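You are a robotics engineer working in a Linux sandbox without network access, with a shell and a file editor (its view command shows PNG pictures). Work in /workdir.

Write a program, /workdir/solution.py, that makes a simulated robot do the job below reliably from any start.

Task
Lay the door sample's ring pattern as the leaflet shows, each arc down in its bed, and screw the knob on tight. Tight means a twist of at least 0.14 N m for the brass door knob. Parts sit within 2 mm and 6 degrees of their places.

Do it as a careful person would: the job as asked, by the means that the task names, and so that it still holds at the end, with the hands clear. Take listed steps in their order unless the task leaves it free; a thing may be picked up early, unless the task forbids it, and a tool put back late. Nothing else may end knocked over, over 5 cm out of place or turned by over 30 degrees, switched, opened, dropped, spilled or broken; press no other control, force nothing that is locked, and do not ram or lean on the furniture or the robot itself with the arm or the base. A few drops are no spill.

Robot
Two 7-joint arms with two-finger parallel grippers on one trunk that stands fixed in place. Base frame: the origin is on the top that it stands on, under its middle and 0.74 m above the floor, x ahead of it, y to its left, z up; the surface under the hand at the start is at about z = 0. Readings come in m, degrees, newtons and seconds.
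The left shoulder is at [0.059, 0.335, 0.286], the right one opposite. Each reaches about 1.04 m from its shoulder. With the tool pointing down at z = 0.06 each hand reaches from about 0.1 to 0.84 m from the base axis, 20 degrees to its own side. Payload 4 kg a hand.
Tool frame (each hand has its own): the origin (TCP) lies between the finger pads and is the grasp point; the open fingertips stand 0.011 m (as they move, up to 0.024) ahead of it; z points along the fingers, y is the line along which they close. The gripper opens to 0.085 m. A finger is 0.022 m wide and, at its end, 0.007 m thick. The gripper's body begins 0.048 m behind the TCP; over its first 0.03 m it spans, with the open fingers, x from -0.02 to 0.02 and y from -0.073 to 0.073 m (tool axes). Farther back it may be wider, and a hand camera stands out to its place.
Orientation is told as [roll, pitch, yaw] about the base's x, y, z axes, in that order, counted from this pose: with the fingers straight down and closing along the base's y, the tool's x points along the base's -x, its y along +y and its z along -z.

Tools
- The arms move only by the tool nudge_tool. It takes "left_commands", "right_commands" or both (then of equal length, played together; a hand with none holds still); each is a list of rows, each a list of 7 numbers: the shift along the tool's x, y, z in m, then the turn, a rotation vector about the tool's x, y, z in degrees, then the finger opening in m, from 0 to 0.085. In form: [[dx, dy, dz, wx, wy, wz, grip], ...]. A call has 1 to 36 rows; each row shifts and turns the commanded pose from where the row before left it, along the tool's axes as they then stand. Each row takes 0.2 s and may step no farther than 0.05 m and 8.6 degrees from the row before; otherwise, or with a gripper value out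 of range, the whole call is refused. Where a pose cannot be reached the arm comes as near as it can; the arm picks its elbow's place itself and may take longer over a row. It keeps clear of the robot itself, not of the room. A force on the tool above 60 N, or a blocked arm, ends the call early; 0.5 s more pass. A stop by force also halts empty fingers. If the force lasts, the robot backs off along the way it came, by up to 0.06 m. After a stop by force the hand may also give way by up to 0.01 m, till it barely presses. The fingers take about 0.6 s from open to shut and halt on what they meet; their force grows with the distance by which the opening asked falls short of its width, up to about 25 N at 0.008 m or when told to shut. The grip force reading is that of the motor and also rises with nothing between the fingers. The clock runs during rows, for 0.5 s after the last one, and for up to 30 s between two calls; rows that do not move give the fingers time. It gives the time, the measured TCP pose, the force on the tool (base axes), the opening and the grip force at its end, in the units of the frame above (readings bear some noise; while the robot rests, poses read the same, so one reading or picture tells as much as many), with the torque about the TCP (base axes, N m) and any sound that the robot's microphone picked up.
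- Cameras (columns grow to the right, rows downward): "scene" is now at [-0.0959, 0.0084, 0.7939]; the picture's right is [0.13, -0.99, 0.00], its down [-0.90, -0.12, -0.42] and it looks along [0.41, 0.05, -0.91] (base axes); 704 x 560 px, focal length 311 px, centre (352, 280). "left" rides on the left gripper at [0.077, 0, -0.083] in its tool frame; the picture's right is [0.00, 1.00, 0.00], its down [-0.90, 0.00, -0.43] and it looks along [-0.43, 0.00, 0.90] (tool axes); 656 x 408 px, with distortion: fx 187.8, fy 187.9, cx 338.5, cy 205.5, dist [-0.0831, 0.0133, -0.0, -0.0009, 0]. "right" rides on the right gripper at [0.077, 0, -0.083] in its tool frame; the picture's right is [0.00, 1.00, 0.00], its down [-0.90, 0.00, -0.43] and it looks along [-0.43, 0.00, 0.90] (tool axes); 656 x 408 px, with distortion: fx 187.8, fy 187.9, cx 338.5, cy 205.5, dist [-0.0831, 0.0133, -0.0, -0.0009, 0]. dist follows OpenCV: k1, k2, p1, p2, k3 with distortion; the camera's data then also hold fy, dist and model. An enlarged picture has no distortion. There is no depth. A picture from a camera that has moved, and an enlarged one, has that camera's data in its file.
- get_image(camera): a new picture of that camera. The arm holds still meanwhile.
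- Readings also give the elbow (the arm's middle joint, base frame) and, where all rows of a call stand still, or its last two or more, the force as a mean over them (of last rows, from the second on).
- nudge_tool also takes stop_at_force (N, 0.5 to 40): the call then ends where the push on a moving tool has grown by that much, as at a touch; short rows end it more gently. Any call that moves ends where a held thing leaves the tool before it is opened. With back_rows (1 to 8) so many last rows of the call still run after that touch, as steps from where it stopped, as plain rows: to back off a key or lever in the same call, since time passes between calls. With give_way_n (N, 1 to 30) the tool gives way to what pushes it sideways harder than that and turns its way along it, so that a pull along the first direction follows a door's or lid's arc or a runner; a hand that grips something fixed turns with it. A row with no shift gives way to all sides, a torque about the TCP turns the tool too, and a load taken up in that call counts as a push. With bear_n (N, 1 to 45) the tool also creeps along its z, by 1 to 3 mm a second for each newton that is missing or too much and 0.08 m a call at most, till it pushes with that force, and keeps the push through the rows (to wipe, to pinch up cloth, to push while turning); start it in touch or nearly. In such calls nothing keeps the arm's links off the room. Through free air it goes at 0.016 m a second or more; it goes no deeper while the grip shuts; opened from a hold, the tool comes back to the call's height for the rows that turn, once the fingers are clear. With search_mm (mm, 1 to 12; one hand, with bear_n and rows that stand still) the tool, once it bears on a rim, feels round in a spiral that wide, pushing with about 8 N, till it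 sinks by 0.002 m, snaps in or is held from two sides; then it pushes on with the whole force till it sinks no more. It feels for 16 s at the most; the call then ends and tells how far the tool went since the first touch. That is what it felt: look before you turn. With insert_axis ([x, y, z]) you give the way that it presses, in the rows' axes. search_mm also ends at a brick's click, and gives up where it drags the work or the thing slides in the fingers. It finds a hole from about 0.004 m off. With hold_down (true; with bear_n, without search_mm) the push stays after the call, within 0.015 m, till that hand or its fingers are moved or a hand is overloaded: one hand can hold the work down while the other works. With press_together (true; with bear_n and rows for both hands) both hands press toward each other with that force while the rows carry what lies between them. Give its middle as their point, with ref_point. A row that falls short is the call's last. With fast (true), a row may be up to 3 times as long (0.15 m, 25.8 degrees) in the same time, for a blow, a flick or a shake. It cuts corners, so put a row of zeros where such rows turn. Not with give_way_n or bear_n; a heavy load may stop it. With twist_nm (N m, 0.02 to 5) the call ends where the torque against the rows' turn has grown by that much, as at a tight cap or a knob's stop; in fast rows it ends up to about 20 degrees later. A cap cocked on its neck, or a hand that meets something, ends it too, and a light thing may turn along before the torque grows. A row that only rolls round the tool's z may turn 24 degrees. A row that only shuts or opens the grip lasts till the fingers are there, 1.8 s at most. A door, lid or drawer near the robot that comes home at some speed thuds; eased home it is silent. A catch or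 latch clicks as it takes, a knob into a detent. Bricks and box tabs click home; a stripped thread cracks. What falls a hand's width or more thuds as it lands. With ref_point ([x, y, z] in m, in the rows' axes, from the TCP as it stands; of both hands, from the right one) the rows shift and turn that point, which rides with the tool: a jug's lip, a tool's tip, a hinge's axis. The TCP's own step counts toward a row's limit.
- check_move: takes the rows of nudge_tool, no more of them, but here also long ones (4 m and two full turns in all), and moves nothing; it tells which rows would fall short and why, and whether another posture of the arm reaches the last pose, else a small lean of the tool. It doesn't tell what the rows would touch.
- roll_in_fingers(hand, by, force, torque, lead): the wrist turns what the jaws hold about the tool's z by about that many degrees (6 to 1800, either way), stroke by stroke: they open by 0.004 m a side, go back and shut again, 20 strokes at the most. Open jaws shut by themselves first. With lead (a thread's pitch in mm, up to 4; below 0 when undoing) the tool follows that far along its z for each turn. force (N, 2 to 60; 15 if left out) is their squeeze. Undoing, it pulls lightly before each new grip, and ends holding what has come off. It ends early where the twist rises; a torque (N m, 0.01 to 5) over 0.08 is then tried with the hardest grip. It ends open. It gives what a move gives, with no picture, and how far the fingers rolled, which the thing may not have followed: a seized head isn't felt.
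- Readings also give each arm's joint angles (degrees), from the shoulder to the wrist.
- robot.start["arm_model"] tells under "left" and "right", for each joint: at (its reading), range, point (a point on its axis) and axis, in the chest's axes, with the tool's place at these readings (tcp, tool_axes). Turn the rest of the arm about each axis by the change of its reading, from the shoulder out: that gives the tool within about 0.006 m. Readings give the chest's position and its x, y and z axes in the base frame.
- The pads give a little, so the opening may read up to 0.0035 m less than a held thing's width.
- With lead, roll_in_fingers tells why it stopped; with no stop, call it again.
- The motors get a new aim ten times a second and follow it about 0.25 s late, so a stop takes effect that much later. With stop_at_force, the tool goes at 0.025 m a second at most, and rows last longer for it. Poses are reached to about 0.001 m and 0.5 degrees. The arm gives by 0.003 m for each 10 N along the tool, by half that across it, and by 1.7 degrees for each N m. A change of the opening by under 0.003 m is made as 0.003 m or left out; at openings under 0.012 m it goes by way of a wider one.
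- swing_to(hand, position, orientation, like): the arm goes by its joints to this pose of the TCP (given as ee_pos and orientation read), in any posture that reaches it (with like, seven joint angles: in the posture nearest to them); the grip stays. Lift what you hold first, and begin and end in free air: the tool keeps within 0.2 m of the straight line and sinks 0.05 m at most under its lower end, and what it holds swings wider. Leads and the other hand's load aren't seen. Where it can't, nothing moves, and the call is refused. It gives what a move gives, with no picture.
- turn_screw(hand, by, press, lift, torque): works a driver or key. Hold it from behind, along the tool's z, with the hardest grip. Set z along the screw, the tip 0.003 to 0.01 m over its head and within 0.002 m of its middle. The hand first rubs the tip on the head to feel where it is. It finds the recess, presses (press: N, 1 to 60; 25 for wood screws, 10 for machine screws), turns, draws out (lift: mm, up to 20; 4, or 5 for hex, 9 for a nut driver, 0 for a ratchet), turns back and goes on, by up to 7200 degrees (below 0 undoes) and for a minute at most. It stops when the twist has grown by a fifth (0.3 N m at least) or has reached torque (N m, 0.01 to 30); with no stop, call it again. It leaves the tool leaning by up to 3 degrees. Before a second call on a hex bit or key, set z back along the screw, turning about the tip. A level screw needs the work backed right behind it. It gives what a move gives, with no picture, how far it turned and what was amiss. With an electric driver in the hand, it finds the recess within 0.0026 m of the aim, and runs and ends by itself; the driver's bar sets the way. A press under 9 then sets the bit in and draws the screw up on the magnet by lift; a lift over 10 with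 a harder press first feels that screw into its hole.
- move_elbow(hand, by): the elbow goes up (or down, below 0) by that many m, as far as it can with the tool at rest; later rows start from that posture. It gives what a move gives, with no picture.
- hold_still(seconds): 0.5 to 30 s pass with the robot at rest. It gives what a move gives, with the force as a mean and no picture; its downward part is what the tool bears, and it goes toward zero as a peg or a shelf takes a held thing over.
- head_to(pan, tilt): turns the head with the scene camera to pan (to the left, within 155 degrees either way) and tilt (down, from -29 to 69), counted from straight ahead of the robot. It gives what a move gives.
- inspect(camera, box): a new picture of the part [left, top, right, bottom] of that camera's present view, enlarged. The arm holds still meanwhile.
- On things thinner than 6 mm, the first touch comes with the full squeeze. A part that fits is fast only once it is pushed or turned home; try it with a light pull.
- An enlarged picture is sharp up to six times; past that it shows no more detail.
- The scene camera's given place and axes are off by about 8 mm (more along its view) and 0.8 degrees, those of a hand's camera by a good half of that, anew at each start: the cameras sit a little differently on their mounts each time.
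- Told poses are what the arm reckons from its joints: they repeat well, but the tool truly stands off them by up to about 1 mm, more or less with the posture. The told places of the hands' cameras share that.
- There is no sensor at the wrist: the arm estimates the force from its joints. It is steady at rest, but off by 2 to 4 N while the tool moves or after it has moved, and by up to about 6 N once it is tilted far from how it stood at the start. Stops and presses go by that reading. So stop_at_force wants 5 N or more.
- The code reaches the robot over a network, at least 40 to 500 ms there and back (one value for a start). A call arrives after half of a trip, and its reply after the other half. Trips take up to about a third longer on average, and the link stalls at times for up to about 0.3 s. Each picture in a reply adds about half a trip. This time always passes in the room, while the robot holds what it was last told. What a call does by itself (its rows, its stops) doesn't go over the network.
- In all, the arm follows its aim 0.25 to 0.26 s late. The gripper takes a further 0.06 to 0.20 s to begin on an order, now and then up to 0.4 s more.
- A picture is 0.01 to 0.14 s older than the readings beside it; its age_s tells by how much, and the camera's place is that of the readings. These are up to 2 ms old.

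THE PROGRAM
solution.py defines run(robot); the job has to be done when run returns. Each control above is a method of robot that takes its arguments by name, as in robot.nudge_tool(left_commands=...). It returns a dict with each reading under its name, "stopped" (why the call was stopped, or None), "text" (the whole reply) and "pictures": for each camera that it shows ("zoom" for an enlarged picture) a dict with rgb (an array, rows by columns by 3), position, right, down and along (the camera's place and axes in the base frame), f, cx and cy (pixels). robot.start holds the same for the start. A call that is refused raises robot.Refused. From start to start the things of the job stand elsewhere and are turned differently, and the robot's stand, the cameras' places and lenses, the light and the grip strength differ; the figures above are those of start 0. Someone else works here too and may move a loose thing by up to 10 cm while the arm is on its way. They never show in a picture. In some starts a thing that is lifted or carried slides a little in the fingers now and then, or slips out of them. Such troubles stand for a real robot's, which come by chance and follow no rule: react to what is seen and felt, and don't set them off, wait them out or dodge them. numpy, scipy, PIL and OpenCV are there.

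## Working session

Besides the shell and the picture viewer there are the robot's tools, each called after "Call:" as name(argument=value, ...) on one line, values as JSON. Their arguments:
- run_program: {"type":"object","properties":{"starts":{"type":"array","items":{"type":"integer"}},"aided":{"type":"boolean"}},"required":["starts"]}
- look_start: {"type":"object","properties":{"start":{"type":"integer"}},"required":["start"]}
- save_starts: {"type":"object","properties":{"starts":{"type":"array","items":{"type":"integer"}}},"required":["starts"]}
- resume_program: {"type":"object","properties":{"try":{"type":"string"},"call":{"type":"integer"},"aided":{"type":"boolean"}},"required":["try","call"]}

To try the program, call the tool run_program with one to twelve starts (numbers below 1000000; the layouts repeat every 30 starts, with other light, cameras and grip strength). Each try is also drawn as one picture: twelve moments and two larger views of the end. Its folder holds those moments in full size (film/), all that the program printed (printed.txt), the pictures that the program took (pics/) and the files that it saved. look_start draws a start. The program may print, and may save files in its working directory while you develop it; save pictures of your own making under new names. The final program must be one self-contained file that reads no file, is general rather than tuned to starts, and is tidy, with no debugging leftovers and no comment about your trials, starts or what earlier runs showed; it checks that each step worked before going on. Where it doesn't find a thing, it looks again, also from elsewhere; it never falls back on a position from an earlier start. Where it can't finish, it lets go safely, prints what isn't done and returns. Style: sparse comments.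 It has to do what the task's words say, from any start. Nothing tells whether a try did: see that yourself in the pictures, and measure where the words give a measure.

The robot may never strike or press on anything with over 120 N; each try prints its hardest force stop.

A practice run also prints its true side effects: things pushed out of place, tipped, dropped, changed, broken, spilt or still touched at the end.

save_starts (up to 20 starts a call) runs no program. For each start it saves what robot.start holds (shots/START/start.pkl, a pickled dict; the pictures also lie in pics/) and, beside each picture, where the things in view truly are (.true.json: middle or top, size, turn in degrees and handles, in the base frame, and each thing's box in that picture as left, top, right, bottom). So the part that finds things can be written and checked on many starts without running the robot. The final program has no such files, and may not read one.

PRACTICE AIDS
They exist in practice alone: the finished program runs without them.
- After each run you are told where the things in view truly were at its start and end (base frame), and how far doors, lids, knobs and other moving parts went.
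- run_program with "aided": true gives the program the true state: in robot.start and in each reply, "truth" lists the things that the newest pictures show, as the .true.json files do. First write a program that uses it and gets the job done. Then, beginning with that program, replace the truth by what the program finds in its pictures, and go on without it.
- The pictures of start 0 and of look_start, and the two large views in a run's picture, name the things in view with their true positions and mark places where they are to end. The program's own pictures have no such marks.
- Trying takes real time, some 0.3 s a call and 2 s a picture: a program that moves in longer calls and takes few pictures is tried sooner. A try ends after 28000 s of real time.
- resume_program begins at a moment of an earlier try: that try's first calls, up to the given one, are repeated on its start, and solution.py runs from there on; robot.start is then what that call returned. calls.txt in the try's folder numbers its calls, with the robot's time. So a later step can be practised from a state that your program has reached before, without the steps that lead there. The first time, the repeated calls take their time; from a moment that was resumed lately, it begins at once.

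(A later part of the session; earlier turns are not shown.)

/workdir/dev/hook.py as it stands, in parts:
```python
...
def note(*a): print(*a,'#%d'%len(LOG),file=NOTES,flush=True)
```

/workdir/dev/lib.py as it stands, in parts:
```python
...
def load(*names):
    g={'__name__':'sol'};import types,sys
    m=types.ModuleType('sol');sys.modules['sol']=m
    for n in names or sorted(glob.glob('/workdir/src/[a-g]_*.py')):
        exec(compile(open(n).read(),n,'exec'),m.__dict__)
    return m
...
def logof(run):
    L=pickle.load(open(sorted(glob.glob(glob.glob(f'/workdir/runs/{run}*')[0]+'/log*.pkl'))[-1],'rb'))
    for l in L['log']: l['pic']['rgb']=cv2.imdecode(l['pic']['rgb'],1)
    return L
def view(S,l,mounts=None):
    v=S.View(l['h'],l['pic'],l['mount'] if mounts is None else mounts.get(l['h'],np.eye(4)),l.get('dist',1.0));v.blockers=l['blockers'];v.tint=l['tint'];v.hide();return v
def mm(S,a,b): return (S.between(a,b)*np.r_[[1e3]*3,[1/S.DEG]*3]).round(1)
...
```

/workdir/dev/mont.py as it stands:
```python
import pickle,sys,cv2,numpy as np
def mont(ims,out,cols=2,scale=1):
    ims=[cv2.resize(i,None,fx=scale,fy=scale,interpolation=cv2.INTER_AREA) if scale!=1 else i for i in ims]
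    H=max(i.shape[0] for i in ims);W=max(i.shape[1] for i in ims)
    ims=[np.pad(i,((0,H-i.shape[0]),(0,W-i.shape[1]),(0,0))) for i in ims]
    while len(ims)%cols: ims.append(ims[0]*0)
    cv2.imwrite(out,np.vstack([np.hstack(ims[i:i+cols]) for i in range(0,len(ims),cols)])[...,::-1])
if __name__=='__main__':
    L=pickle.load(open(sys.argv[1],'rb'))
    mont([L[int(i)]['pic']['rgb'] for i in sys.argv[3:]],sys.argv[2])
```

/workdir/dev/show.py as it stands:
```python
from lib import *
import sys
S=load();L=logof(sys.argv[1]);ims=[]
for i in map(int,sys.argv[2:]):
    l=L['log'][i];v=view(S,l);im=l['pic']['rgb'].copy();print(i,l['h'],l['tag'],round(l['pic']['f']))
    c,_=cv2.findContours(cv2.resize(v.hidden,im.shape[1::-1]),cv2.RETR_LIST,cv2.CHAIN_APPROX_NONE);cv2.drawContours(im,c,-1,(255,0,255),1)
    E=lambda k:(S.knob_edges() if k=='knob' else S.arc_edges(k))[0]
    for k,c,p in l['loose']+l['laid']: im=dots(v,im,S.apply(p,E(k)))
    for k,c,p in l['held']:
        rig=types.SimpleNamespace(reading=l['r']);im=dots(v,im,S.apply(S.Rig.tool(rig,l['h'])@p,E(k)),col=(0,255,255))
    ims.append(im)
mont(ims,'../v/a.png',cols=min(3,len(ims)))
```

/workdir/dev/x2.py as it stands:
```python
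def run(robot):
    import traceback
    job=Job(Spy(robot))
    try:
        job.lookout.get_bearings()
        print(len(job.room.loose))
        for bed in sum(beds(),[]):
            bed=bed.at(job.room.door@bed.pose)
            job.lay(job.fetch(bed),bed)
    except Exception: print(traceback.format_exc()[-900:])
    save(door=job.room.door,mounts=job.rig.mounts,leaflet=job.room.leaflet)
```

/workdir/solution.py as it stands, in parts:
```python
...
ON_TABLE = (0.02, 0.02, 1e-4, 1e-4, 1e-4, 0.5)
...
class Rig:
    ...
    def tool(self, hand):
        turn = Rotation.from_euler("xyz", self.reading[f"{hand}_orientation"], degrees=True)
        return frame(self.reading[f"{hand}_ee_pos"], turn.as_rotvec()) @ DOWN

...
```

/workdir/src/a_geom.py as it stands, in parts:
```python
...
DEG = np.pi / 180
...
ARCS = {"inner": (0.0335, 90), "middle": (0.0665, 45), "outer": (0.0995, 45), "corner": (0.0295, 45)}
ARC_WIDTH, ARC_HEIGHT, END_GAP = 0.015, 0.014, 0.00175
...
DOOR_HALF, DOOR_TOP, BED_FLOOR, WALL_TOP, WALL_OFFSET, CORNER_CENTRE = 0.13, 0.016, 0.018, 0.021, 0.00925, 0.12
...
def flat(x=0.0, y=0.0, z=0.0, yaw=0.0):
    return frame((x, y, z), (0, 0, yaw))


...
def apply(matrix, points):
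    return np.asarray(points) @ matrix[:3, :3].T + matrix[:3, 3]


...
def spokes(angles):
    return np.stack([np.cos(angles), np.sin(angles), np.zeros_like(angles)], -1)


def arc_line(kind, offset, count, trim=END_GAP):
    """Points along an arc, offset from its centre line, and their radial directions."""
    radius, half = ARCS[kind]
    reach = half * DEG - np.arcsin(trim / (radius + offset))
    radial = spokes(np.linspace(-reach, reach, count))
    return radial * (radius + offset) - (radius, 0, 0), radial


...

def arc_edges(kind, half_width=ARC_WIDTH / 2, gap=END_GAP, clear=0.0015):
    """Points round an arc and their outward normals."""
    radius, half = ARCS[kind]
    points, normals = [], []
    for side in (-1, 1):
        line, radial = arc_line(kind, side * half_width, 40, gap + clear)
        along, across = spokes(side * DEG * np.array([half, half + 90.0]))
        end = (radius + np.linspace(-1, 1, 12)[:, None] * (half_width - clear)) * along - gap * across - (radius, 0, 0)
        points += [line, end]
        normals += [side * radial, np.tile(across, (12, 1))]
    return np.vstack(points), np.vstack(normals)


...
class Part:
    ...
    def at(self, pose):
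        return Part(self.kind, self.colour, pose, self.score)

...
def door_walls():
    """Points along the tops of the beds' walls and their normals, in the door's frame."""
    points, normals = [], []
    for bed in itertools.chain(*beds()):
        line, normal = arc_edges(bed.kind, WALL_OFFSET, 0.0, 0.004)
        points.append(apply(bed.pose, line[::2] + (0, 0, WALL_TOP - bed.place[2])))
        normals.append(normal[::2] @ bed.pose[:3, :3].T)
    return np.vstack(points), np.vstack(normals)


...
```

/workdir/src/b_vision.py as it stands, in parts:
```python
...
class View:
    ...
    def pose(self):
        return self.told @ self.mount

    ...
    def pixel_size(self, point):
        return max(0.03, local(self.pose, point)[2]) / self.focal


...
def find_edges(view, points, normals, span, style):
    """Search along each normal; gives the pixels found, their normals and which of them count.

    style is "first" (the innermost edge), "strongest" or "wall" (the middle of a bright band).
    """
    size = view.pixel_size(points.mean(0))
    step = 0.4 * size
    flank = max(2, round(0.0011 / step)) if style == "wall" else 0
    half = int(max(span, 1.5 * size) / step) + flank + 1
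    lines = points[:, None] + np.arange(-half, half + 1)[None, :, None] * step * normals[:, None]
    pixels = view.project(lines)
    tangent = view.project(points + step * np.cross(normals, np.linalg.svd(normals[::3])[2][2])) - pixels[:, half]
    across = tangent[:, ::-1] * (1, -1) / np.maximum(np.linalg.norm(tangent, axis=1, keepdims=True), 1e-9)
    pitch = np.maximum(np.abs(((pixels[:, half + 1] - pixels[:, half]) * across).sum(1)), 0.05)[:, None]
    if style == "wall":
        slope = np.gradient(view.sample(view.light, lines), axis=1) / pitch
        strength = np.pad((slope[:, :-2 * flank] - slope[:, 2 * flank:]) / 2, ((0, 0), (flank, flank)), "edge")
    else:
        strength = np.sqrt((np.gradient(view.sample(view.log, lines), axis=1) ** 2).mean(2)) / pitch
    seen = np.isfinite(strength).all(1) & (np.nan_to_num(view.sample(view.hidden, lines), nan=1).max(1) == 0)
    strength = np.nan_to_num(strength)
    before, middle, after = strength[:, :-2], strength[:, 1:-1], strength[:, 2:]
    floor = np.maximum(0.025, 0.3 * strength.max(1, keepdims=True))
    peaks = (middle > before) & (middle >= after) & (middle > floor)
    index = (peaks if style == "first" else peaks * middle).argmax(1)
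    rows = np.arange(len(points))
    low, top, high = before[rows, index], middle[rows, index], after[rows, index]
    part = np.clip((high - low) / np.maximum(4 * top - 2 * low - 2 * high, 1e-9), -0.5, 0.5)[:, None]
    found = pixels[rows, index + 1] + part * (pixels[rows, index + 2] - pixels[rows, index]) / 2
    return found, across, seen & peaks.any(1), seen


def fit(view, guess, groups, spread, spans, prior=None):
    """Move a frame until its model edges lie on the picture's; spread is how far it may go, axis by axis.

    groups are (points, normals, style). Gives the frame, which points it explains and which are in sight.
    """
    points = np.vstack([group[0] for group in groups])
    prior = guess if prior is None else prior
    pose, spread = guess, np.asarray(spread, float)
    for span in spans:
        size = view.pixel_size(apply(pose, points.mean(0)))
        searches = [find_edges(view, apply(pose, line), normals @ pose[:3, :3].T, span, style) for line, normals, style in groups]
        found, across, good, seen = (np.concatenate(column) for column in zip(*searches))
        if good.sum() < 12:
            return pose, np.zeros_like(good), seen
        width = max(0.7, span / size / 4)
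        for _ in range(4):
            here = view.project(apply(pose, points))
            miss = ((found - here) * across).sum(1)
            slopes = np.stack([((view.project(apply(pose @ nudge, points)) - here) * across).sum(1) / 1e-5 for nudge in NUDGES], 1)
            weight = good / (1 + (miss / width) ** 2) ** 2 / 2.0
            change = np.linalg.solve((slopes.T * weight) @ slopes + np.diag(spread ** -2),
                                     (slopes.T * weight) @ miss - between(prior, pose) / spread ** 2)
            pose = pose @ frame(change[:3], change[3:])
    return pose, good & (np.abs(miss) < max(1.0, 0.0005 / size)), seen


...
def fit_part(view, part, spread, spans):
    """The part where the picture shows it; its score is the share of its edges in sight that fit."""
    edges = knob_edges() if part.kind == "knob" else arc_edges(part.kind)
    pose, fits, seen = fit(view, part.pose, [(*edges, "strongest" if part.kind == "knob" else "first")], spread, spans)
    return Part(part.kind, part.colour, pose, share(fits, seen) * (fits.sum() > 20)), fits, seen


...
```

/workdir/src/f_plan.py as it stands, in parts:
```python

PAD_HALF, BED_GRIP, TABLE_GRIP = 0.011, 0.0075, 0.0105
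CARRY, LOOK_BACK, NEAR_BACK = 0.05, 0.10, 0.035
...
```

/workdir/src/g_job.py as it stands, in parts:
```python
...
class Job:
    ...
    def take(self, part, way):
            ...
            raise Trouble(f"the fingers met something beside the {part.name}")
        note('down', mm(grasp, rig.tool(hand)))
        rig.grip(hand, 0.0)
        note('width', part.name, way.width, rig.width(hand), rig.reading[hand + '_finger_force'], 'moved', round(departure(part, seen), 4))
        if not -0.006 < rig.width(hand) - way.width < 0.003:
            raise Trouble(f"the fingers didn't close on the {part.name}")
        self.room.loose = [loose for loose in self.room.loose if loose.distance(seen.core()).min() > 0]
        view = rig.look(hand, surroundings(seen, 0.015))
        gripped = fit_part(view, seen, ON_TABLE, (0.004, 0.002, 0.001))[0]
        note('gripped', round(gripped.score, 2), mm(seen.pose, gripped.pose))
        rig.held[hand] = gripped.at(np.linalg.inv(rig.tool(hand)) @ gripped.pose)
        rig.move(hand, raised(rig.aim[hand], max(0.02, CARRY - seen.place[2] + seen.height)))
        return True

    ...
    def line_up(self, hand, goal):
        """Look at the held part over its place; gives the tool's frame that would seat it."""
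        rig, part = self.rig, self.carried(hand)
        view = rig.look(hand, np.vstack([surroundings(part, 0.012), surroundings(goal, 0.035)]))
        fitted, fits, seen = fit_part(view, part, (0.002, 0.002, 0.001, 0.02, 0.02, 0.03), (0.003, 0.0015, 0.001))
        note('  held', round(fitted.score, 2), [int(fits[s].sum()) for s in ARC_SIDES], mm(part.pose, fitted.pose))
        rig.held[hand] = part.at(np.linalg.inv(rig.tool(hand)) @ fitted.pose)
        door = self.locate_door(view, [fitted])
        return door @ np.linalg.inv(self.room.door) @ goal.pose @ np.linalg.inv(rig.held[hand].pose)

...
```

View /workdir/start0/pics/000_scene.png

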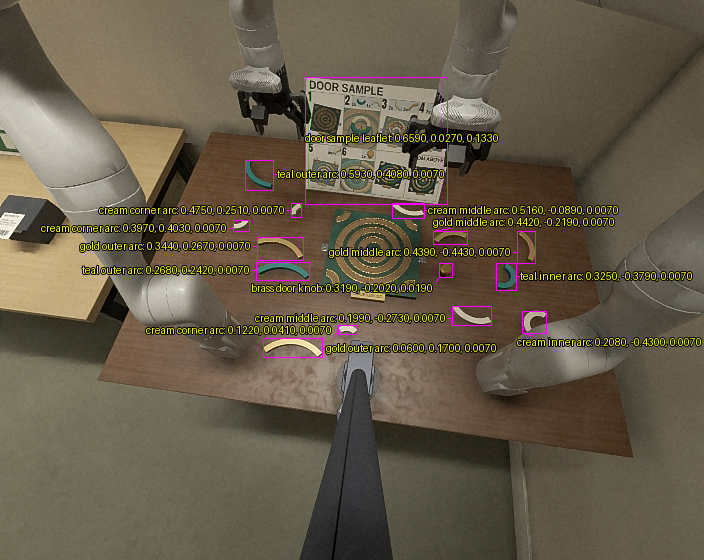

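```bash
cd /workdir; python - <<'E'
import re
p='src/a_geom.py';s=open(p).read()
s=s.replace('''def arc_edges(kind, half_width=ARC_WIDTH / 2, gap=END_GAP, clear=0.0015):
    """Points round an arc and their outward normals."""
    radius, half = ARCS[kind]
    points, normals = [], []
    for side in (-1, 1):
        line, radial = arc_line(kind, side * half_width, 40, gap + clear)
        along, across = spokes(side * DEG * np.array([half, half + 90.0]))
        end = (radius + np.linspace(-1, 1, 12)[:, None] * (half_width - clear)) * along - gap * across - (radius, 0, 0)
''','''def arc_edges(kind, offsets=(-0.0075, 0.007), gap=0.002, clear=0.0015):
    """Points round an arc and their outward normals; by default where its top face's rounded rim shows."""
    radius, half = ARCS[kind]
    points, normals = [], []
    for side, offset in zip((-1, 1), offsets):
        line, radial = arc_line(kind, offset, 40, gap + clear)
        along, across = spokes(side * DEG * np.array([half, half + 90.0]))
        end = (radius + np.linspace(offsets[0] + clear, offsets[1] - clear, 12)[:, None]) * along - gap * across - (radius, 0, 0)
''')
s=s.replace("arc_edges(bed.kind, WALL_OFFSET, 0.0, 0.004)","arc_edges(bed.kind, (-WALL_OFFSET, WALL_OFFSET), 0.0, 0.004)")
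open(p,'w').write(s)
p='src/b_vision.py';s=open(p).read()
s=s.replace('''        searches = [find_edges(view, apply(pose, line), normals @ pose[:3, :3].T, span, style) for line, normals, style in groups]
''','''        searches = [find_edges(view, apply(pose, line), normals @ pose[:3, :3].T, span, style) for line, normals, style in groups]
''')
s=s.replace("width = max(0.7, span / size / 4)","width = max(0.7, 0.0007 / size, span / size / 4)")
s=s.replace("max(1.0, 0.0005 / size)), seen","max(1.0, 0.0007 / size)), seen")
s=s.replace('''    size = view.pixel_size(points.mean(0))
    step = 0.4 * size
''','''    size = view.pixel_size(points.mean(0))
    step = 0.4 * size
''')
s=s.replace('''index = (peaks if style == "first" else peaks * middle).argmax(1)''','''index = (peaks if style == "first" and span > 0.0016 else peaks * middle).argmax(1)''')
open(p,'w').write(s)
E
cat > dev/t14.py <<'E'
from lib import *
S=load();D=S.DEG;L=logof('013');G=L['log']
rng=np.random.default_rng(0)
for name,c,idx in (('gold middle',(.44,-.44),(21,22,23,24)),('teal inner',(.325,-.38),(25,26,27)),('cream corner',(.475,.25),(28,29,30)),('gold outer',(.34,.27),(31,32,33))):
    k,col,P=min(G[idx[0]]['loose'],key=lambda p:np.linalg.norm(p[2][:2,3]-c))
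    for i in idx:
        G[i]['dist']=.145;v=view(S,G[i]);out=[]
        p0=S.fit_part(v,S.Part(k,col,P),S.ON_TABLE,(.006,.004,.002,.0015))[0]
        for t in range(8):
            q=p0.at(p0.pose@S.flat(*rng.normal(size=2)*.001,0,rng.normal()*2*D))
            f,fits,seen=S.fit_part(v,q,S.ON_TABLE,(.004,.002,.0015,.0012))
            out.append(np.r_[mm(S,P,f.pose)[[0,1,5]],f.score])
        out=np.array(out);print(name,i,out.mean(0).round(2),out.std(0).round(2),[int(fits[s].sum()) for s in S.ARC_SIDES],[int(seen[s].sum()) for s in S.ARC_SIDES])
E
cd dev; python t14.py
```

```text
gold middle 21 [0.71 0.8  0.2  0.88] [0.03 0.   0.   0.  ] [28, 12, 40, 12] [40, 12, 40, 12]
gold middle 22 [1.2  0.1  0.5  0.98] [0. 0. 0. 0.] [39, 12, 39, 12] [40, 12, 40, 12]
gold middle 23 [2.2  0.5  0.4  0.98] [0. 0. 0. 0.] [39, 12, 39, 12] [40, 12, 40, 12]
gold middle 24 [ 1.51  0.9  -0.41  0.95] [0.03 0.   0.03 0.  ] [38, 12, 37, 12] [40, 12, 40, 12]
teal inner 25 [0.01 0.9  0.7  0.86] [0.03 0.   0.   0.  ] [26, 12, 40, 11] [40, 12, 40, 12]
teal inner 26 [1.9  0.1  0.4  0.95] [0. 0. 0. 0.] [38, 12, 37, 12] [40, 12, 40, 12]
teal inner 27 [ 1.    0.85 -0.3   0.89] [0.   0.07 0.   0.03] [37, 12, 27, 12] [40, 12, 40, 12]
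cream corner 28 [ 0.5 -0.2  0.5  1. ] [0. 0. 0. 0.] [40, 12, 40, 12] [40, 12, 40, 12]
cream corner 29 [ 1.   -0.7   0.3   0.95] [0. 0. 0. 0.] [38, 12, 37, 12] [40, 12, 40, 12]
cream corner 30 [ 1.6 -0.3  0.4  1. ] [0. 0. 0. 0.] [40, 12, 40, 12] [40, 12, 40, 12]
gold outer 31 [0.7 0.7 0.5 0.9] [0. 0. 0. 0.] [40, 12, 30, 12] [40, 12, 40, 12]
gold outer 32 [0.8  0.8  0.1  0.99] [0. 0. 0. 0.] [40, 12, 39, 12] [40, 12, 40, 12]
gold outer 33 [ 0.4  0.7 -0.2  0.9] [0. 0. 0. 0.] [38, 12, 32, 12] [40, 12, 40, 12]
```

```bash
cd /workdir; python - <<'E'
p='src/g_job.py';s=open(p).read()
s=s.replace("gripped = fit_part(view, seen, ON_TABLE, (0.004, 0.002, 0.001))[0]","gripped = fit_part(view, seen, ON_TABLE, (0.004, 0.002, 0.0015, 0.0012))[0]")
s=s.replace('''        rig.held[hand] = part.at(np.linalg.inv(rig.tool(hand)) @ fitted.pose)
        door = self''','''        door = self''')
s=s.replace("(0.003, 0.0015, 0.001))\n        note('  held'","(0.003, 0.0015, 0.0012))\n        note('  held'")
open(p,'w').write(s)
p='src/f_plan.py';s=open(p).read()
s=s.replace("0.011, 0.0075, 0.0105","0.011, 0.0085, 0.0105")
open(p,'w').write(s)
E
cat src/[a-g]_*.py dev/hook.py dev/x2.py > solution.py
```

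```text
(no output)
```

Call:
run_program(starts=[0,1,2], aided=true)

```text
start 0: the program ran to its end; ended at 269 s after 133 calls; force stops 0; side effects: none; picture: runs/014_start0/film.png
truly, at the start (base frame, m): cream inner arc middle [0.208, -0.43, 0.007], turned -31.0 degrees; teal inner arc middle [0.325, -0.379, 0.007], turned 160.0 degrees; gold middle arc middle [0.439, -0.443, 0.007], turned -167.0 degrees; cream middle arc middle [0.199, -0.273, 0.007], turned 76.0 degrees; gold middle arc middle [0.442, -0.219, 0.007], turned -72.0 degrees; cream middle arc middle [0.516, -0.089, 0.007], turned 77.0 degrees; teal outer arc middle [0.268, 0.242, 0.007], turned -89.0 degrees; gold outer arc middle [0.06, 0.17, 0.007], turned -87.0 degrees; teal outer arc middle [0.593, 0.408, 0.007], turned 47.0 degrees; gold outer arc middle [0.344, 0.267, 0.007], turned -103.0 degrees; cream corner arc middle [0.397, 0.403, 0.007], turned 127.0 degrees; cream corner arc middle [0.122, 0.041, 0.007], turned -89.0 degrees; cream corner arc middle [0.475, 0.251, 0.007], turned -21.0 degrees; cream corner arc middle [0.158, 0.514, 0.007], turned -31.0 degrees; brass door knob middle [0.319, -0.202, 0.019], turned -48.0 degrees; door sample leaflet middle [0.659, 0.027, 0.133], turned -91.0 degrees
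truly, at the end (base frame, m): cream inner arc middle [0.381, 0.0, 0.025], turned -90.0 degrees; teal inner arc middle [0.339, 0.0, 0.025], turned 89.0 degrees; gold middle arc middle [0.443, -0.233, 0.007], turned 166.0 degrees; cream middle arc middle [0.199, -0.273, 0.007], turned 76.0 degrees; gold middle arc middle [0.402, 0.042, 0.025], turned -45.0 degrees; cream middle arc middle [0.407, -0.04, 0.029], turned -145.0 degrees; teal outer arc middle [0.268, 0.242, 0.007], turned -89.0 degrees; gold outer arc middle [0.06, 0.17, 0.007], turned -87.0 degrees; teal outer arc middle [0.593, 0.408, 0.007], turned 47.0 degrees; gold outer arc middle [0.344, 0.267, 0.007], turned -103.0 degrees; cream corner arc middle [0.397, 0.403, 0.007], turned 127.0 degrees; cream corner arc middle [0.122, 0.041, 0.007], turned -89.0 degrees; cream corner arc middle [0.475, 0.251, 0.007], turned -21.0 degrees; cream corner arc middle [0.158, 0.514, 0.007], turned -31.0 degrees; brass door knob middle [0.319, -0.202, 0.019], turned -48.0 degrees; door sample leaflet middle [0.659, 0.027, 0.133], turned -91.0 degrees
15
Traceback (most recent call last):
  File "solution.py", line 1210, in run
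    job.lay(job.fetch(bed),bed)
    ~~~~~~~^^^^^^^^^^^^^^^^^^^^
  File "solution.py", line 1140, in lay
    self.go(hand, raised(bed.pose @ np.linalg.inv(rig.held[hand].pose), CARRY - BED_FLOOR))
    ~~~~~~~^^^^^^^^^^^^^^^^^^^^^^^^^^^^^^^^^^^^^^^^^^^^^^^^^^^^^^^^^^^^^^^^^^^^^^^^^^^^^^^^
  File "solution.py", line 1070, in go
    self.rig.travel(hand, posture, pose)
    ~~~~~~~~~~~~~~~^^^^^^^^^^^^^^^^^^^^^
  File "solution.py", line 769, in travel
    self.swing(hand, stop)
    ~~~~~~~~~~^^^^^^^^^^^^
  File "solution.py", line 754, in swing
    raise Trouble(f"the {hand} arm was stopped: {stopped}")
<run_path>.Trouble: the right arm was stopped: stopped (right hand): the held thing left the tool; the commanded pose is now the measured one

start 1: the program ran to its end; ended at 489 s after 313 calls; force stops 0; side effects: none; picture: runs/014_start1/film.png
truly, at the start (base frame, m): cream inner arc middle [0.238, -0.235, 0.007], turned 145.0 degrees; teal inner arc middle [0.143, 0.022, 0.007], turned -3.0 degrees; gold middle arc middle [0.364, -0.135, 0.007], turned 82.0 degrees; cream middle arc middle [0.234, -0.137, 0.007], turned 33.0 degrees; gold middle arc middle [0.31, -0.379, 0.007], turned -21.0 degrees; cream middle arc middle [0.491, -0.216, 0.007], turned -152.0 degrees; teal outer arc middle [0.084, 0.187, 0.007], turned -139.0 degrees; gold outer arc middle [0.397, 0.347, 0.007], turned -81.0 degrees; teal outer arc middle [0.476, 0.354, 0.007], turned -92.0 degrees; gold outer arc middle [0.312, 0.442, 0.007], turned 101.0 degrees; cream corner arc middle [0.222, 0.314, 0.007], turned 159.0 degrees; cream corner arc middle [0.534, 0.543, 0.007], turned -48.0 degrees; cream corner arc middle [0.529, 0.346, 0.007], turned -82.0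 degrees; cream corner arc middle [0.424, 0.517, 0.007], turned -55.0 degrees; brass door knob middle [0.185, -0.342, 0.019], turned 8.0 degrees; door sample leaflet middle [0.659, 0.1, 0.133], turned -90.0 degrees
truly, at the end (base frame, m): cream inner arc middle [0.381, 0.101, 0.025], turned -89.0 degrees; teal inner arc middle [0.339, 0.1, 0.025], turned 90.0 degrees; gold middle arc middle [0.319, 0.059, 0.025], turned 135.0 degrees; cream middle arc middle [0.318, 0.141, 0.025], turned 45.0 degrees; gold middle arc middle [0.401, 0.142, 0.025], turned -45.0 degrees; cream middle arc middle [0.401, 0.059, 0.025], turned -135.0 degrees; teal outer arc middle [0.422, 0.161, 0.025], turned -45.0 degrees; gold outer arc middle [0.421, 0.039, 0.025], turned -135.0 degrees; teal outer arc middle [0.298, 0.039, 0.025], turned 135.0 degrees; gold outer arc middle [0.299, 0.162, 0.025], turned 45.0 degrees; cream corner arc middle [0.259, 0.201, 0.025], turned -136.0 degrees; cream corner arc middle [0.46, -0.001, 0.025], turned 46.0 degrees; cream corner arc middle [0.461, 0.201, 0.025], turned 135.0 degrees; cream corner arc middle [0.259, -0.001, 0.025], turned -45.0 degrees; brass door knob middle [0.185, -0.342, 0.019], turned 8.0 degrees; door sample leaflet middle [0.659, 0.1, 0.133], turned -90.0 degrees
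15

start 2: the program ran to its end; ended at 490 s after 320 calls; force stops 0; side effects: none; picture: runs/014_start2/film.png
truly, at the start (base frame, m): cream inner arc middle [0.186, -0.37, 0.007], turned -66.0 degrees; teal inner arc middle [0.394, -0.645, 0.007], turned -38.0 degrees; gold middle arc middle [0.334, -0.447, 0.007], turned -15.0 degrees; cream middle arc middle [0.56, -0.59, 0.007], turned 62.0 degrees; gold middle arc middle [0.18, -0.545, 0.007], turned -82.0 degrees; cream middle arc middle [0.463, -0.481, 0.007], turned 21.0 degrees; teal outer arc middle [0.372, 0.001, 0.007], turned -7.0 degrees; gold outer arc middle [0.541, 0.073, 0.007], turned -163.0 degrees; teal outer arc middle [0.471, 0.195, 0.007], turned -8.0 degrees; gold outer arc middle [0.097, 0.098, 0.007], turned 100.0 degrees; cream corner arc middle [0.4, 0.12, 0.007], turned -162.0 degrees; cream corner arc middle [0.555, 0.293, 0.007], turned 130.0 degrees; cream corner arc middle [0.234, 0.297, 0.007], turned 47.0 degrees; cream corner arc middle [0.282, 0.156, 0.007], turned 149.0 degrees; brass door knob middle [0.323, -0.548, 0.019], turned -10.0 degrees; door sample leaflet middle [0.659, -0.2, 0.133], turned -90.0 degrees
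truly, at the end (base frame, m): cream inner arc middle [0.381, -0.2, 0.025], turned -90.0 degrees; teal inner arc middle [0.339, -0.2, 0.025], turned 90.0 degrees; gold middle arc middle [0.401, -0.158, 0.025], turned -45.0 degrees; cream middle arc middle [0.401, -0.241, 0.025], turned -135.0 degrees; gold middle arc middle [0.319, -0.241, 0.025], turned 135.0 degrees; cream middle arc middle [0.319, -0.159, 0.025], turned 45.0 degrees; teal outer arc middle [0.298, -0.261, 0.026], turned 135.0 degrees; gold outer arc middle [0.421, -0.261, 0.025], turned -135.0 degrees; teal outer arc middle [0.422, -0.139, 0.025], turned -45.0 degrees; gold outer arc middle [0.298, -0.139, 0.025], turned 45.0 degrees; cream corner arc middle [0.259, -0.099, 0.025], turned -135.0 degrees; cream corner arc middle [0.259, -0.301, 0.025], turned -45.0 degrees; cream corner arc middle [0.461, -0.301, 0.025], turned 46.0 degrees; cream corner arc middle [0.461, -0.099, 0.025], turned 136.0 degrees; brass door knob middle [0.323, -0.548, 0.019], turned -10.0 degrees; door sample leaflet middle [0.659, -0.2, 0.133], turned -90.0 degrees
15
```

```bash
cd /workdir; cat runs/014_start0/notes.txt; echo; grep -v "door\|low\|down" runs/014_start2/notes.txt | cut -c1-110
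```

```text
== teal inner arc right 1.2 direct 0 77.7 #13
down 0.2 0.2 -0.1 0.2 -0.2 0.2 #15
width teal inner arc 0.017441562021220505 0.0172 25.2 moved 0.0018 #15
gripped 0.98 0.2 0.7 -0.0 0.0 -0.0 -1.5 #16
  held 0.91 [10, 0, 20, 11] -0.2 -0.0 -0.5 0.5 -0.4 0.9 #17
  door 321 330 -0.5 -0.6 0.4 0.1 -0.2 0.2 #17
  low 0.0 -0.1 -0.3 0.0 -0.1 -0.1 #17
  held 0.95 [11, 0, 19, 12] 0.1 0.6 0.2 0.2 0.4 0.5 #18
  door 238 242 -0.5 -0.5 0.3 0.1 -0.2 0.3 #18
  seat False 0.1 -0.2 -1.9 0.1 -0.1 0.1 [-1.7, 0.0, 7.6] #18
  door 321 334 -0.4 -0.6 0.4 0.1 -0.1 0.3 #19
  laid 0.88 0.4 0.4 -0.0 0.0 0.0 -0.5 teal #19
== cream inner arc right 1.9 relay 15 115.5 #19
down 0.1 -0.2 -0.0 -0.2 -0.2 0.0 #21
width cream inner arc 0.017441562021220505 0.0176 24.8 moved 0.0006 #21
gripped 1.0 0.7 -0.4 0.0 0.0 0.0 -1.4 #22
== cream inner arc right 0.2 direct 0 147.8 #23
down 0.3 0.2 0.4 0.0 -0.2 0.0 #25
width cream inner arc 0.017441562021220505 0.0172 24.5 moved 0.0004 #25
gripped 1.0 0.2 -0.8 0.0 0.0 0.0 2.5 #26
  held 0.95 [10, 12, 20, 0] -0.4 1.5 -0.5 0.5 -1.6 -0.2 #27
  door 276 282 -0.5 -0.8 -0.1 0.1 -0.1 0.0 #27
  low 0.0 -0.5 0.6 -0.0 0.1 -0.2 #27
  held 0.91 [10, 11, 18, 0] 0.0 0.0 0.5 0.3 0.4 -0.2 #28
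  door 208 208 -0.5 -0.7 -0.3 0.1 -0.1 0.0 #28
  seat False 0.6 -0.5 -2.7 0.0 0.1 -0.3 [-0.3, -1.7, 6.7] #28
  door 291 301 -0.4 -0.7 -0.1 0.2 -0.1 0.1 #29
  laid 0.85 0.3 -1.4 0.0 0.0 0.0 -2.3 cream #29
== gold middle arc right 0.0 direct 0 178.5 #29
down 0.0 -0.1 0.3 -0.0 0.1 0.0 #31
width gold middle arc 0.01603449301524225 0.016 24.8 moved 0.0011 #31
gripped 0.96 1.0 0.5 0.0 0.0 0.0 -1.0 #32
  held 0.86 [10, 0, 15, 12] -0.2 -1.4 0.1 -0.1 0.1 0.3 #33
  door 288 303 0.0 0.1 -0.2 -0.1 -0.1 -0.1 #33
  low 0.2 0.2 -0.2 -0.2 -0.1 -0.2 #33
  held 0.93 [12, 0, 17, 12] 0.1 -0.3 0.7 0.2 0.4 0.3 #34
  door 244 260 -0.3 0.1 0.1 -0.1 -0.1 -0.1 #34
  seat False 0.0 0.2 -2.4 -0.1 -0.2 0.1 [-3.0, -0.3, 7.4] #34
  door 310 328 -0.4 -0.1 -0.1 -0.2 -0.0 -0.1 #35
  laid 0.81 0.4 0.0 0.0 0.0 0.0 0.1 gold #35
== cream middle arc right 2.1 direct 0 213.4 #35
down -0.3 0.3 0.2 0.0 -0.0 -0.0 #37
width cream middle arc 0.01603449301524225 0.016 24.3 moved 0.0021 #37
gripped 0.0 -1.8 -1.6 0.0 0.0 -0.0 10.3 #38
  held 0.0 [4, 6, 3, 0] 1.5 1.1 0.6 0.3 -0.1 -2.0 #39
  door 95 98 -0.8 -0.1 0.2 0.1 -0.1 -0.0 #39
  low -0.6 -0.0 -0.3 0.1 -0.0 0.2 #39
  held 0.0 [6, 5, 3, 0] 0.2 0.3 0.2 0.1 -0.1 1.0 #40
  door 69 70 -1.2 -0.2 -0.0 0.1 -0.0 -0.0 #40
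  seat True -0.4 0.2 -3.9 0.1 -0.1 0.2 [0.7, -1.2, 2.6] #40
  door 118 118 -0.7 -0.3 -0.1 0.1 -0.1 -0.1 #41
  laid 0.4 0.6 2.1 -0.0 -0.0 -0.0 0.5 cream #41
== gold middle arc right 0.2 direct 0 245.8 #41
down -0.1 -0.0 -0.1 -0.0 -0.1 -0.2 #43
width gold middle arc 0.01603449301524225 0.016 24.5 moved 0.0027 #43
gripped 0.96 0.5 0.2 -0.0 -0.0 -0.0 -1.3 #44

== teal inner arc right 0.3 direct 0 69.6 #13
width teal inner arc 0.017441562021220505 0.0171 25.5 moved 0.0023 #15
gripped 0.93 0.3 -0.5 0.0 0.0 0.0 -0.3 #16
  held 0.93 [9, 11, 23, 0] -0.6 0.6 -0.7 -0.2 -1.3 -0.0 #17
  held 0.87 [10, 12, 18, 0] -0.4 0.5 -0.4 -0.2 -1.8 0.0 #18
  seat False -0.3 0.2 0.4 0.1 -0.1 0.1 [1.0, -1.4, 3.3] #18
  laid 0.84 -0.2 -0.1 0.0 0.0 -0.0 -0.5 teal #19
== cream inner arc right 3.2 relay 25 97.0 #19
width cream inner arc 0.017441562021220505 0.0171 25.5 moved 0.0009 #21
gripped 1.0 -1.4 0.3 0.1 0.0 0.0 -1.8 #22
== cream inner arc right 1.5 direct 0 125.6 #23
width cream inner arc 0.017441562021220505 0.0171 25.7 moved 0.0006 #25
gripped 0.96 0.5 -0.6 0.0 0.0 0.0 0.8 #26
  held 0.96 [10, 11, 23, 0] -1.3 1.3 -0.6 0.4 -1.6 -0.1 #27
  held 0.85 [10, 12, 17, 0] -1.0 0.4 0.6 0.3 -0.1 0.3 #28
  seat False 0.7 -0.5 -1.4 0.2 -0.1 -0.1 [1.0, -3.6, 1.9] #28
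  laid 0.88 0.1 -0.9 0.0 0.0 0.0 -1.2 cream #29
== gold middle arc right 0.8 direct 0 149.8 #29
width gold middle arc 0.01603449301524225 0.0161 25.9 moved 0.002 #31
gripped 1.0 0.1 -0.7 -0.0 0.0 -0.0 -0.3 #32
  held 0.85 [11, 9, 21, 0] -0.4 0.2 0.6 -0.2 0.5 1.1 #33
  held 0.86 [12, 10, 20, 0] -0.0 0.5 0.5 0.9 0.1 0.7 #34
  seat False 0.3 -0.1 0.1 -0.0 0.1 0.1 [1.0, -1.9, 0.1] #34
  laid 0.8 0.2 0.0 -0.0 -0.0 -0.0 0.3 gold #35
== cream middle arc right 0.2 direct 0 177.3 #35
width cream middle arc 0.01603449301524225 0.0161 25.7 moved 0.0038 #37
gripped 0.92 1.1 0.2 0.0 0.0 0.0 0.1 #38
  held 0.91 [11, 0, 20, 12] -0.4 0.6 0.5 -0.3 0.3 -0.1 #39
  held 0.87 [12, 0, 20, 9] -0.5 0.5 0.6 -0.1 0.3 -0.1 #40
  seat False 0.4 0.4 -1.6 -0.2 -0.0 0.0 [1.5, -1.6, 3.4] #40
  laid 0.66 -0.1 0.6 0.0 -0.0 0.0 0.4 cream #41
== gold middle arc right 2.1 direct 0 204.5 #41
width gold middle arc 0.01603449301524225 0.0161 25.9 moved 0.0018 #43
gripped 0.86 -0.7 -0.3 0.0 -0.0 0.0 0.4 #44
  held 0.92 [10, 11, 24, 0] 0.2 -1.0 0.6 -0.5 0.7 -0.4 #45
  held 0.94 [12, 12, 21, 0] 0.2 -1.0 0.7 -0.2 0.5 -0.8 #46
  seat True -0.1 -0.1 0.2 -0.1 0.2 0.1 [-1.0, 0.7, 0.9] #46
  laid 0.82 0.2 -0.6 0.0 0.0 0.0 -0.5 gold #47
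== cream middle arc right 0.1 direct 0 234.2 #47
width cream middle arc 0.01603449301524225 0.0161 25.6 moved 0.0016 #49
gripped 0.98 0.0 -1.0 0.0 -0.0 0.0 -0.7 #50
  held 0.9 [12, 11, 20, 0] 0.6 -0.4 -0.0 0.2 -0.0 0.0 #51
  held 0.96 [12, 12, 22, 0] 0.0 -0.5 1.2 -0.5 0.8 0.3 #52
  seat False 0.3 -0.5 -0.3 -0.1 -0.2 0.2 [-1.1, -0.3, 4.3] #52
  laid 0.69 0.8 0.1 0.0 0.0 0.0 -0.3 cream #53
== teal outer arc right 0.0 direct 0 258.0 #53
width teal outer arc 0.015659975914170024 0.0161 26.4 moved 0.0031 #55
gripped 0.76 0.0 0.1 -0.0 0.0 -0.0 0.1 #56
  held 0.86 [14, 10, 18, 0] 0.0 -0.3 -0.0 -0.9 0.4 -0.1 #57
  held 0.78 [15, 10, 15, 0] -0.3 -0.6 0.1 0.6 -0.4 0.2 #58
  seat False -0.4 0.2 0.3 -0.0 0.2 -0.1 [1.5, -0.5, 0.0] #58
  laid 0.75 -0.1 -0.7 0.0 -0.0 0.0 -0.3 teal #59
== gold outer arc right 0.1 direct 0 284.6 #59
width gold outer arc 0.015659975914170024 0.0161 25.7 moved 0.0021 #61
gripped 0.9 1.0 0.0 -0.0 -0.0 -0.0 0.0 #62
  held 0.94 [14, 0, 20, 12] -0.2 0.5 0.2 0.2 0.2 0.3 #63
  held 0.96 [15, 0, 21, 12] -0.5 0.7 -0.6 -0.6 -0.6 0.7 #64
  seat False -0.5 0.6 -0.6 0.3 0.3 0.3 [0.7, -2.4, 0.4] #64
  laid 0.79 0.3 1.6 0.0 0.0 0.0 1.0 gold #65
== teal outer arc left 0.8 direct 0 308.9 #65
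width teal outer arc 0.015659975914170024 0.0161 25.9 moved 0.0018 #67
gripped 0.77 0.6 0.0 -0.0 -0.0 -0.0 -0.3 #68
  held 0.78 [12, 6, 20, 0] -0.5 -1.0 -0.1 -1.1 0.5 0.5 #69
  held 0.9 [15, 9, 20, 0] -0.3 -1.5 -0.2 -0.4 0.0 0.1 #70
  seat False -0.5 -0.7 -1.0 -0.2 0.0 0.0 [2.3, -2.0, 4.2] #70
  laid 0.58 0.4 -2.1 0.0 -0.0 0.0 -0.9 teal #71
== gold outer arc right 0.6 direct 0 341.1 #71
width gold outer arc 0.015659975914170024 0.0161 26.0 moved 0.0015 #73
gripped 0.84 0.2 -0.1 -0.0 0.0 -0.0 0.3 #74
  held 0.92 [12, 12, 21, 0] 0.5 0.9 0.1 -0.6 0.4 0.0 #75
  held 0.85 [14, 8, 19, 0] 0.6 -0.0 0.0 0.8 -0.4 -0.6 #76
  seat False 0.5 0.3 -0.0 -0.1 0.1 -0.4 [2.2, 0.8, 1.5] #76
  laid 0.73 0.2 -1.2 0.0 0.0 -0.0 -0.2 gold #77
== cream corner arc right 0.0 direct 0 374.7 #77
width cream corner arc 0.01794744111674235 0.0178 26.4 moved 0.0012 #79
gripped 1.0 -0.2 -0.5 0.1 0.0 0.0 1.6 #80
  held 0.96 [9, 9, 20, 8] 0.5 0.4 0.4 -0.8 0.3 1.2 #81
  held 0.92 [11, 9, 20, 8] 0.9 0.4 0.4 -0.6 0.5 1.1 #82
  seat False 0.2 0.2 -2.4 0.0 -0.3 -0.0 [-1.1, -2.1, 5.5] #82
  laid 0.86 -0.4 -0.8 0.1 0.0 0.0 0.4 cream #83
== cream corner arc right 0.1 direct 0 398.7 #83
width cream corner arc 0.01794744111674235 0.0178 25.8 moved 0.0074 #85
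gripped 0.96 0.3 0.3 0.1 0.0 0.0 3.0 #86
  held 0.98 [8, 10, 22, 8] -0.3 -1.2 -0.0 1.1 0.0 -0.4 #87
  held 0.94 [12, 10, 21, 7] 0.1 -0.9 0.9 1.4 0.2 -0.9 #88
  seat False 1.0 0.6 0.0 -0.2 -0.0 -0.2 [0.9, -1.4, 2.5] #88
  laid 0.9 -0.4 -1.1 0.1 0.0 0.0 0.4 cream #89
== cream corner arc left 0.7 direct 0 427.5 #89
width cream corner arc 0.01794744111674235 0.0178 26.2 moved 0.0008 #91
gripped 0.96 0.3 0.2 0.0 -0.0 0.0 -0.7 #92
  held 0.87 [14, 9, 19, 5] -0.2 -0.7 -0.9 0.6 0.3 0.3 #93
  held 0.94 [9, 8, 20, 10] -0.4 1.8 0.2 -0.6 0.1 0.4 #94
  seat False -0.1 -0.8 -2.7 0.2 -0.2 -0.0 [-1.2, 2.5, 8.2] #94
  laid 0.87 0.3 0.8 0.1 -0.0 0.0 0.3 None #95
== cream corner arc left 0.1 direct 0 457.9 #95
width cream corner arc 0.01794744111674235 0.0178 26.2 moved 0.0019 #97
gripped 0.96 0.1 0.4 0.1 -0.0 0.0 0.2 #98
  held 0.94 [12, 9, 19, 10] -0.2 0.3 -0.2 -0.7 -0.1 0.4 #99
  held 0.98 [9, 9, 22, 9] -0.2 0.0 0.6 -0.6 0.2 0.1 #100
  seat True 0.3 0.5 -2.6 0.0 0.1 0.2 [0.6, -0.4, 2.1] #100
  laid 0.81 -0.5 0.9 0.1 -0.0 0.0 -0.0 cream #101
```

View /workdir/runs/014_start0/film.png

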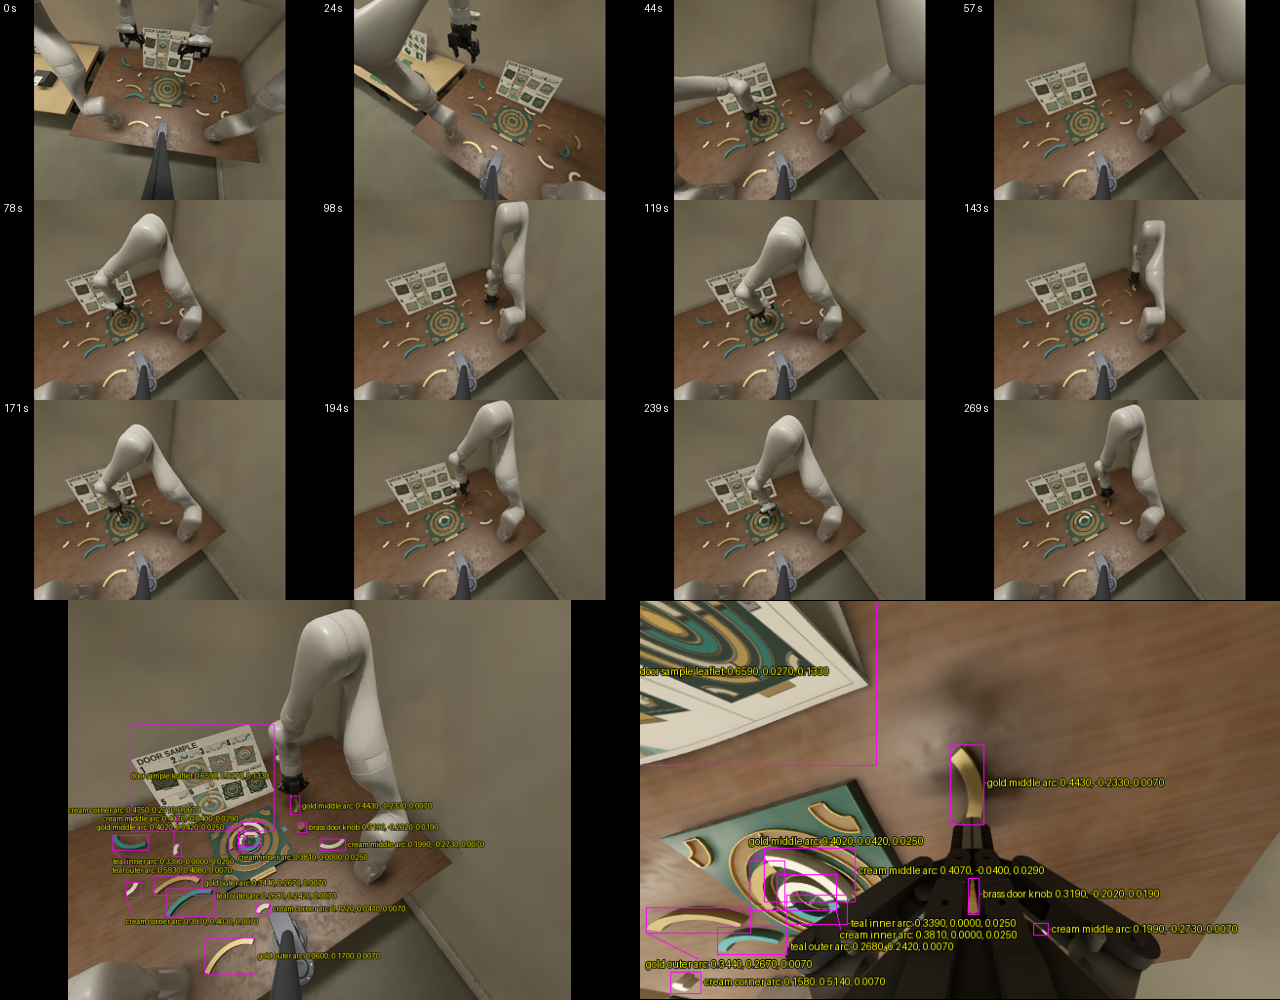

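```bash
cd /workdir/dev; python show.py 014_start0 35 36 37 38 39 40; tail -8 ../runs/014_start0/calls.txt | cut -c1-250
```

```text
35 right look/look_at/take/fetch 506
36 right look/look_at/take/fetch 612
37 right look/take/fetch/run 691
38 right look/line_up/lay/run 522
39 right look/line_up/lay/run 542
40 right look/lay/run/<module> 615
126 258.1 s nudge_tool
127 258.6 s inspect
128 259.9 s nudge_tool
129 261.5 s nudge_tool
130 263.0 s nudge_tool
131 263.4 s inspect
132 265.2 s nudge_tool
133 269.2 s swing_to
```

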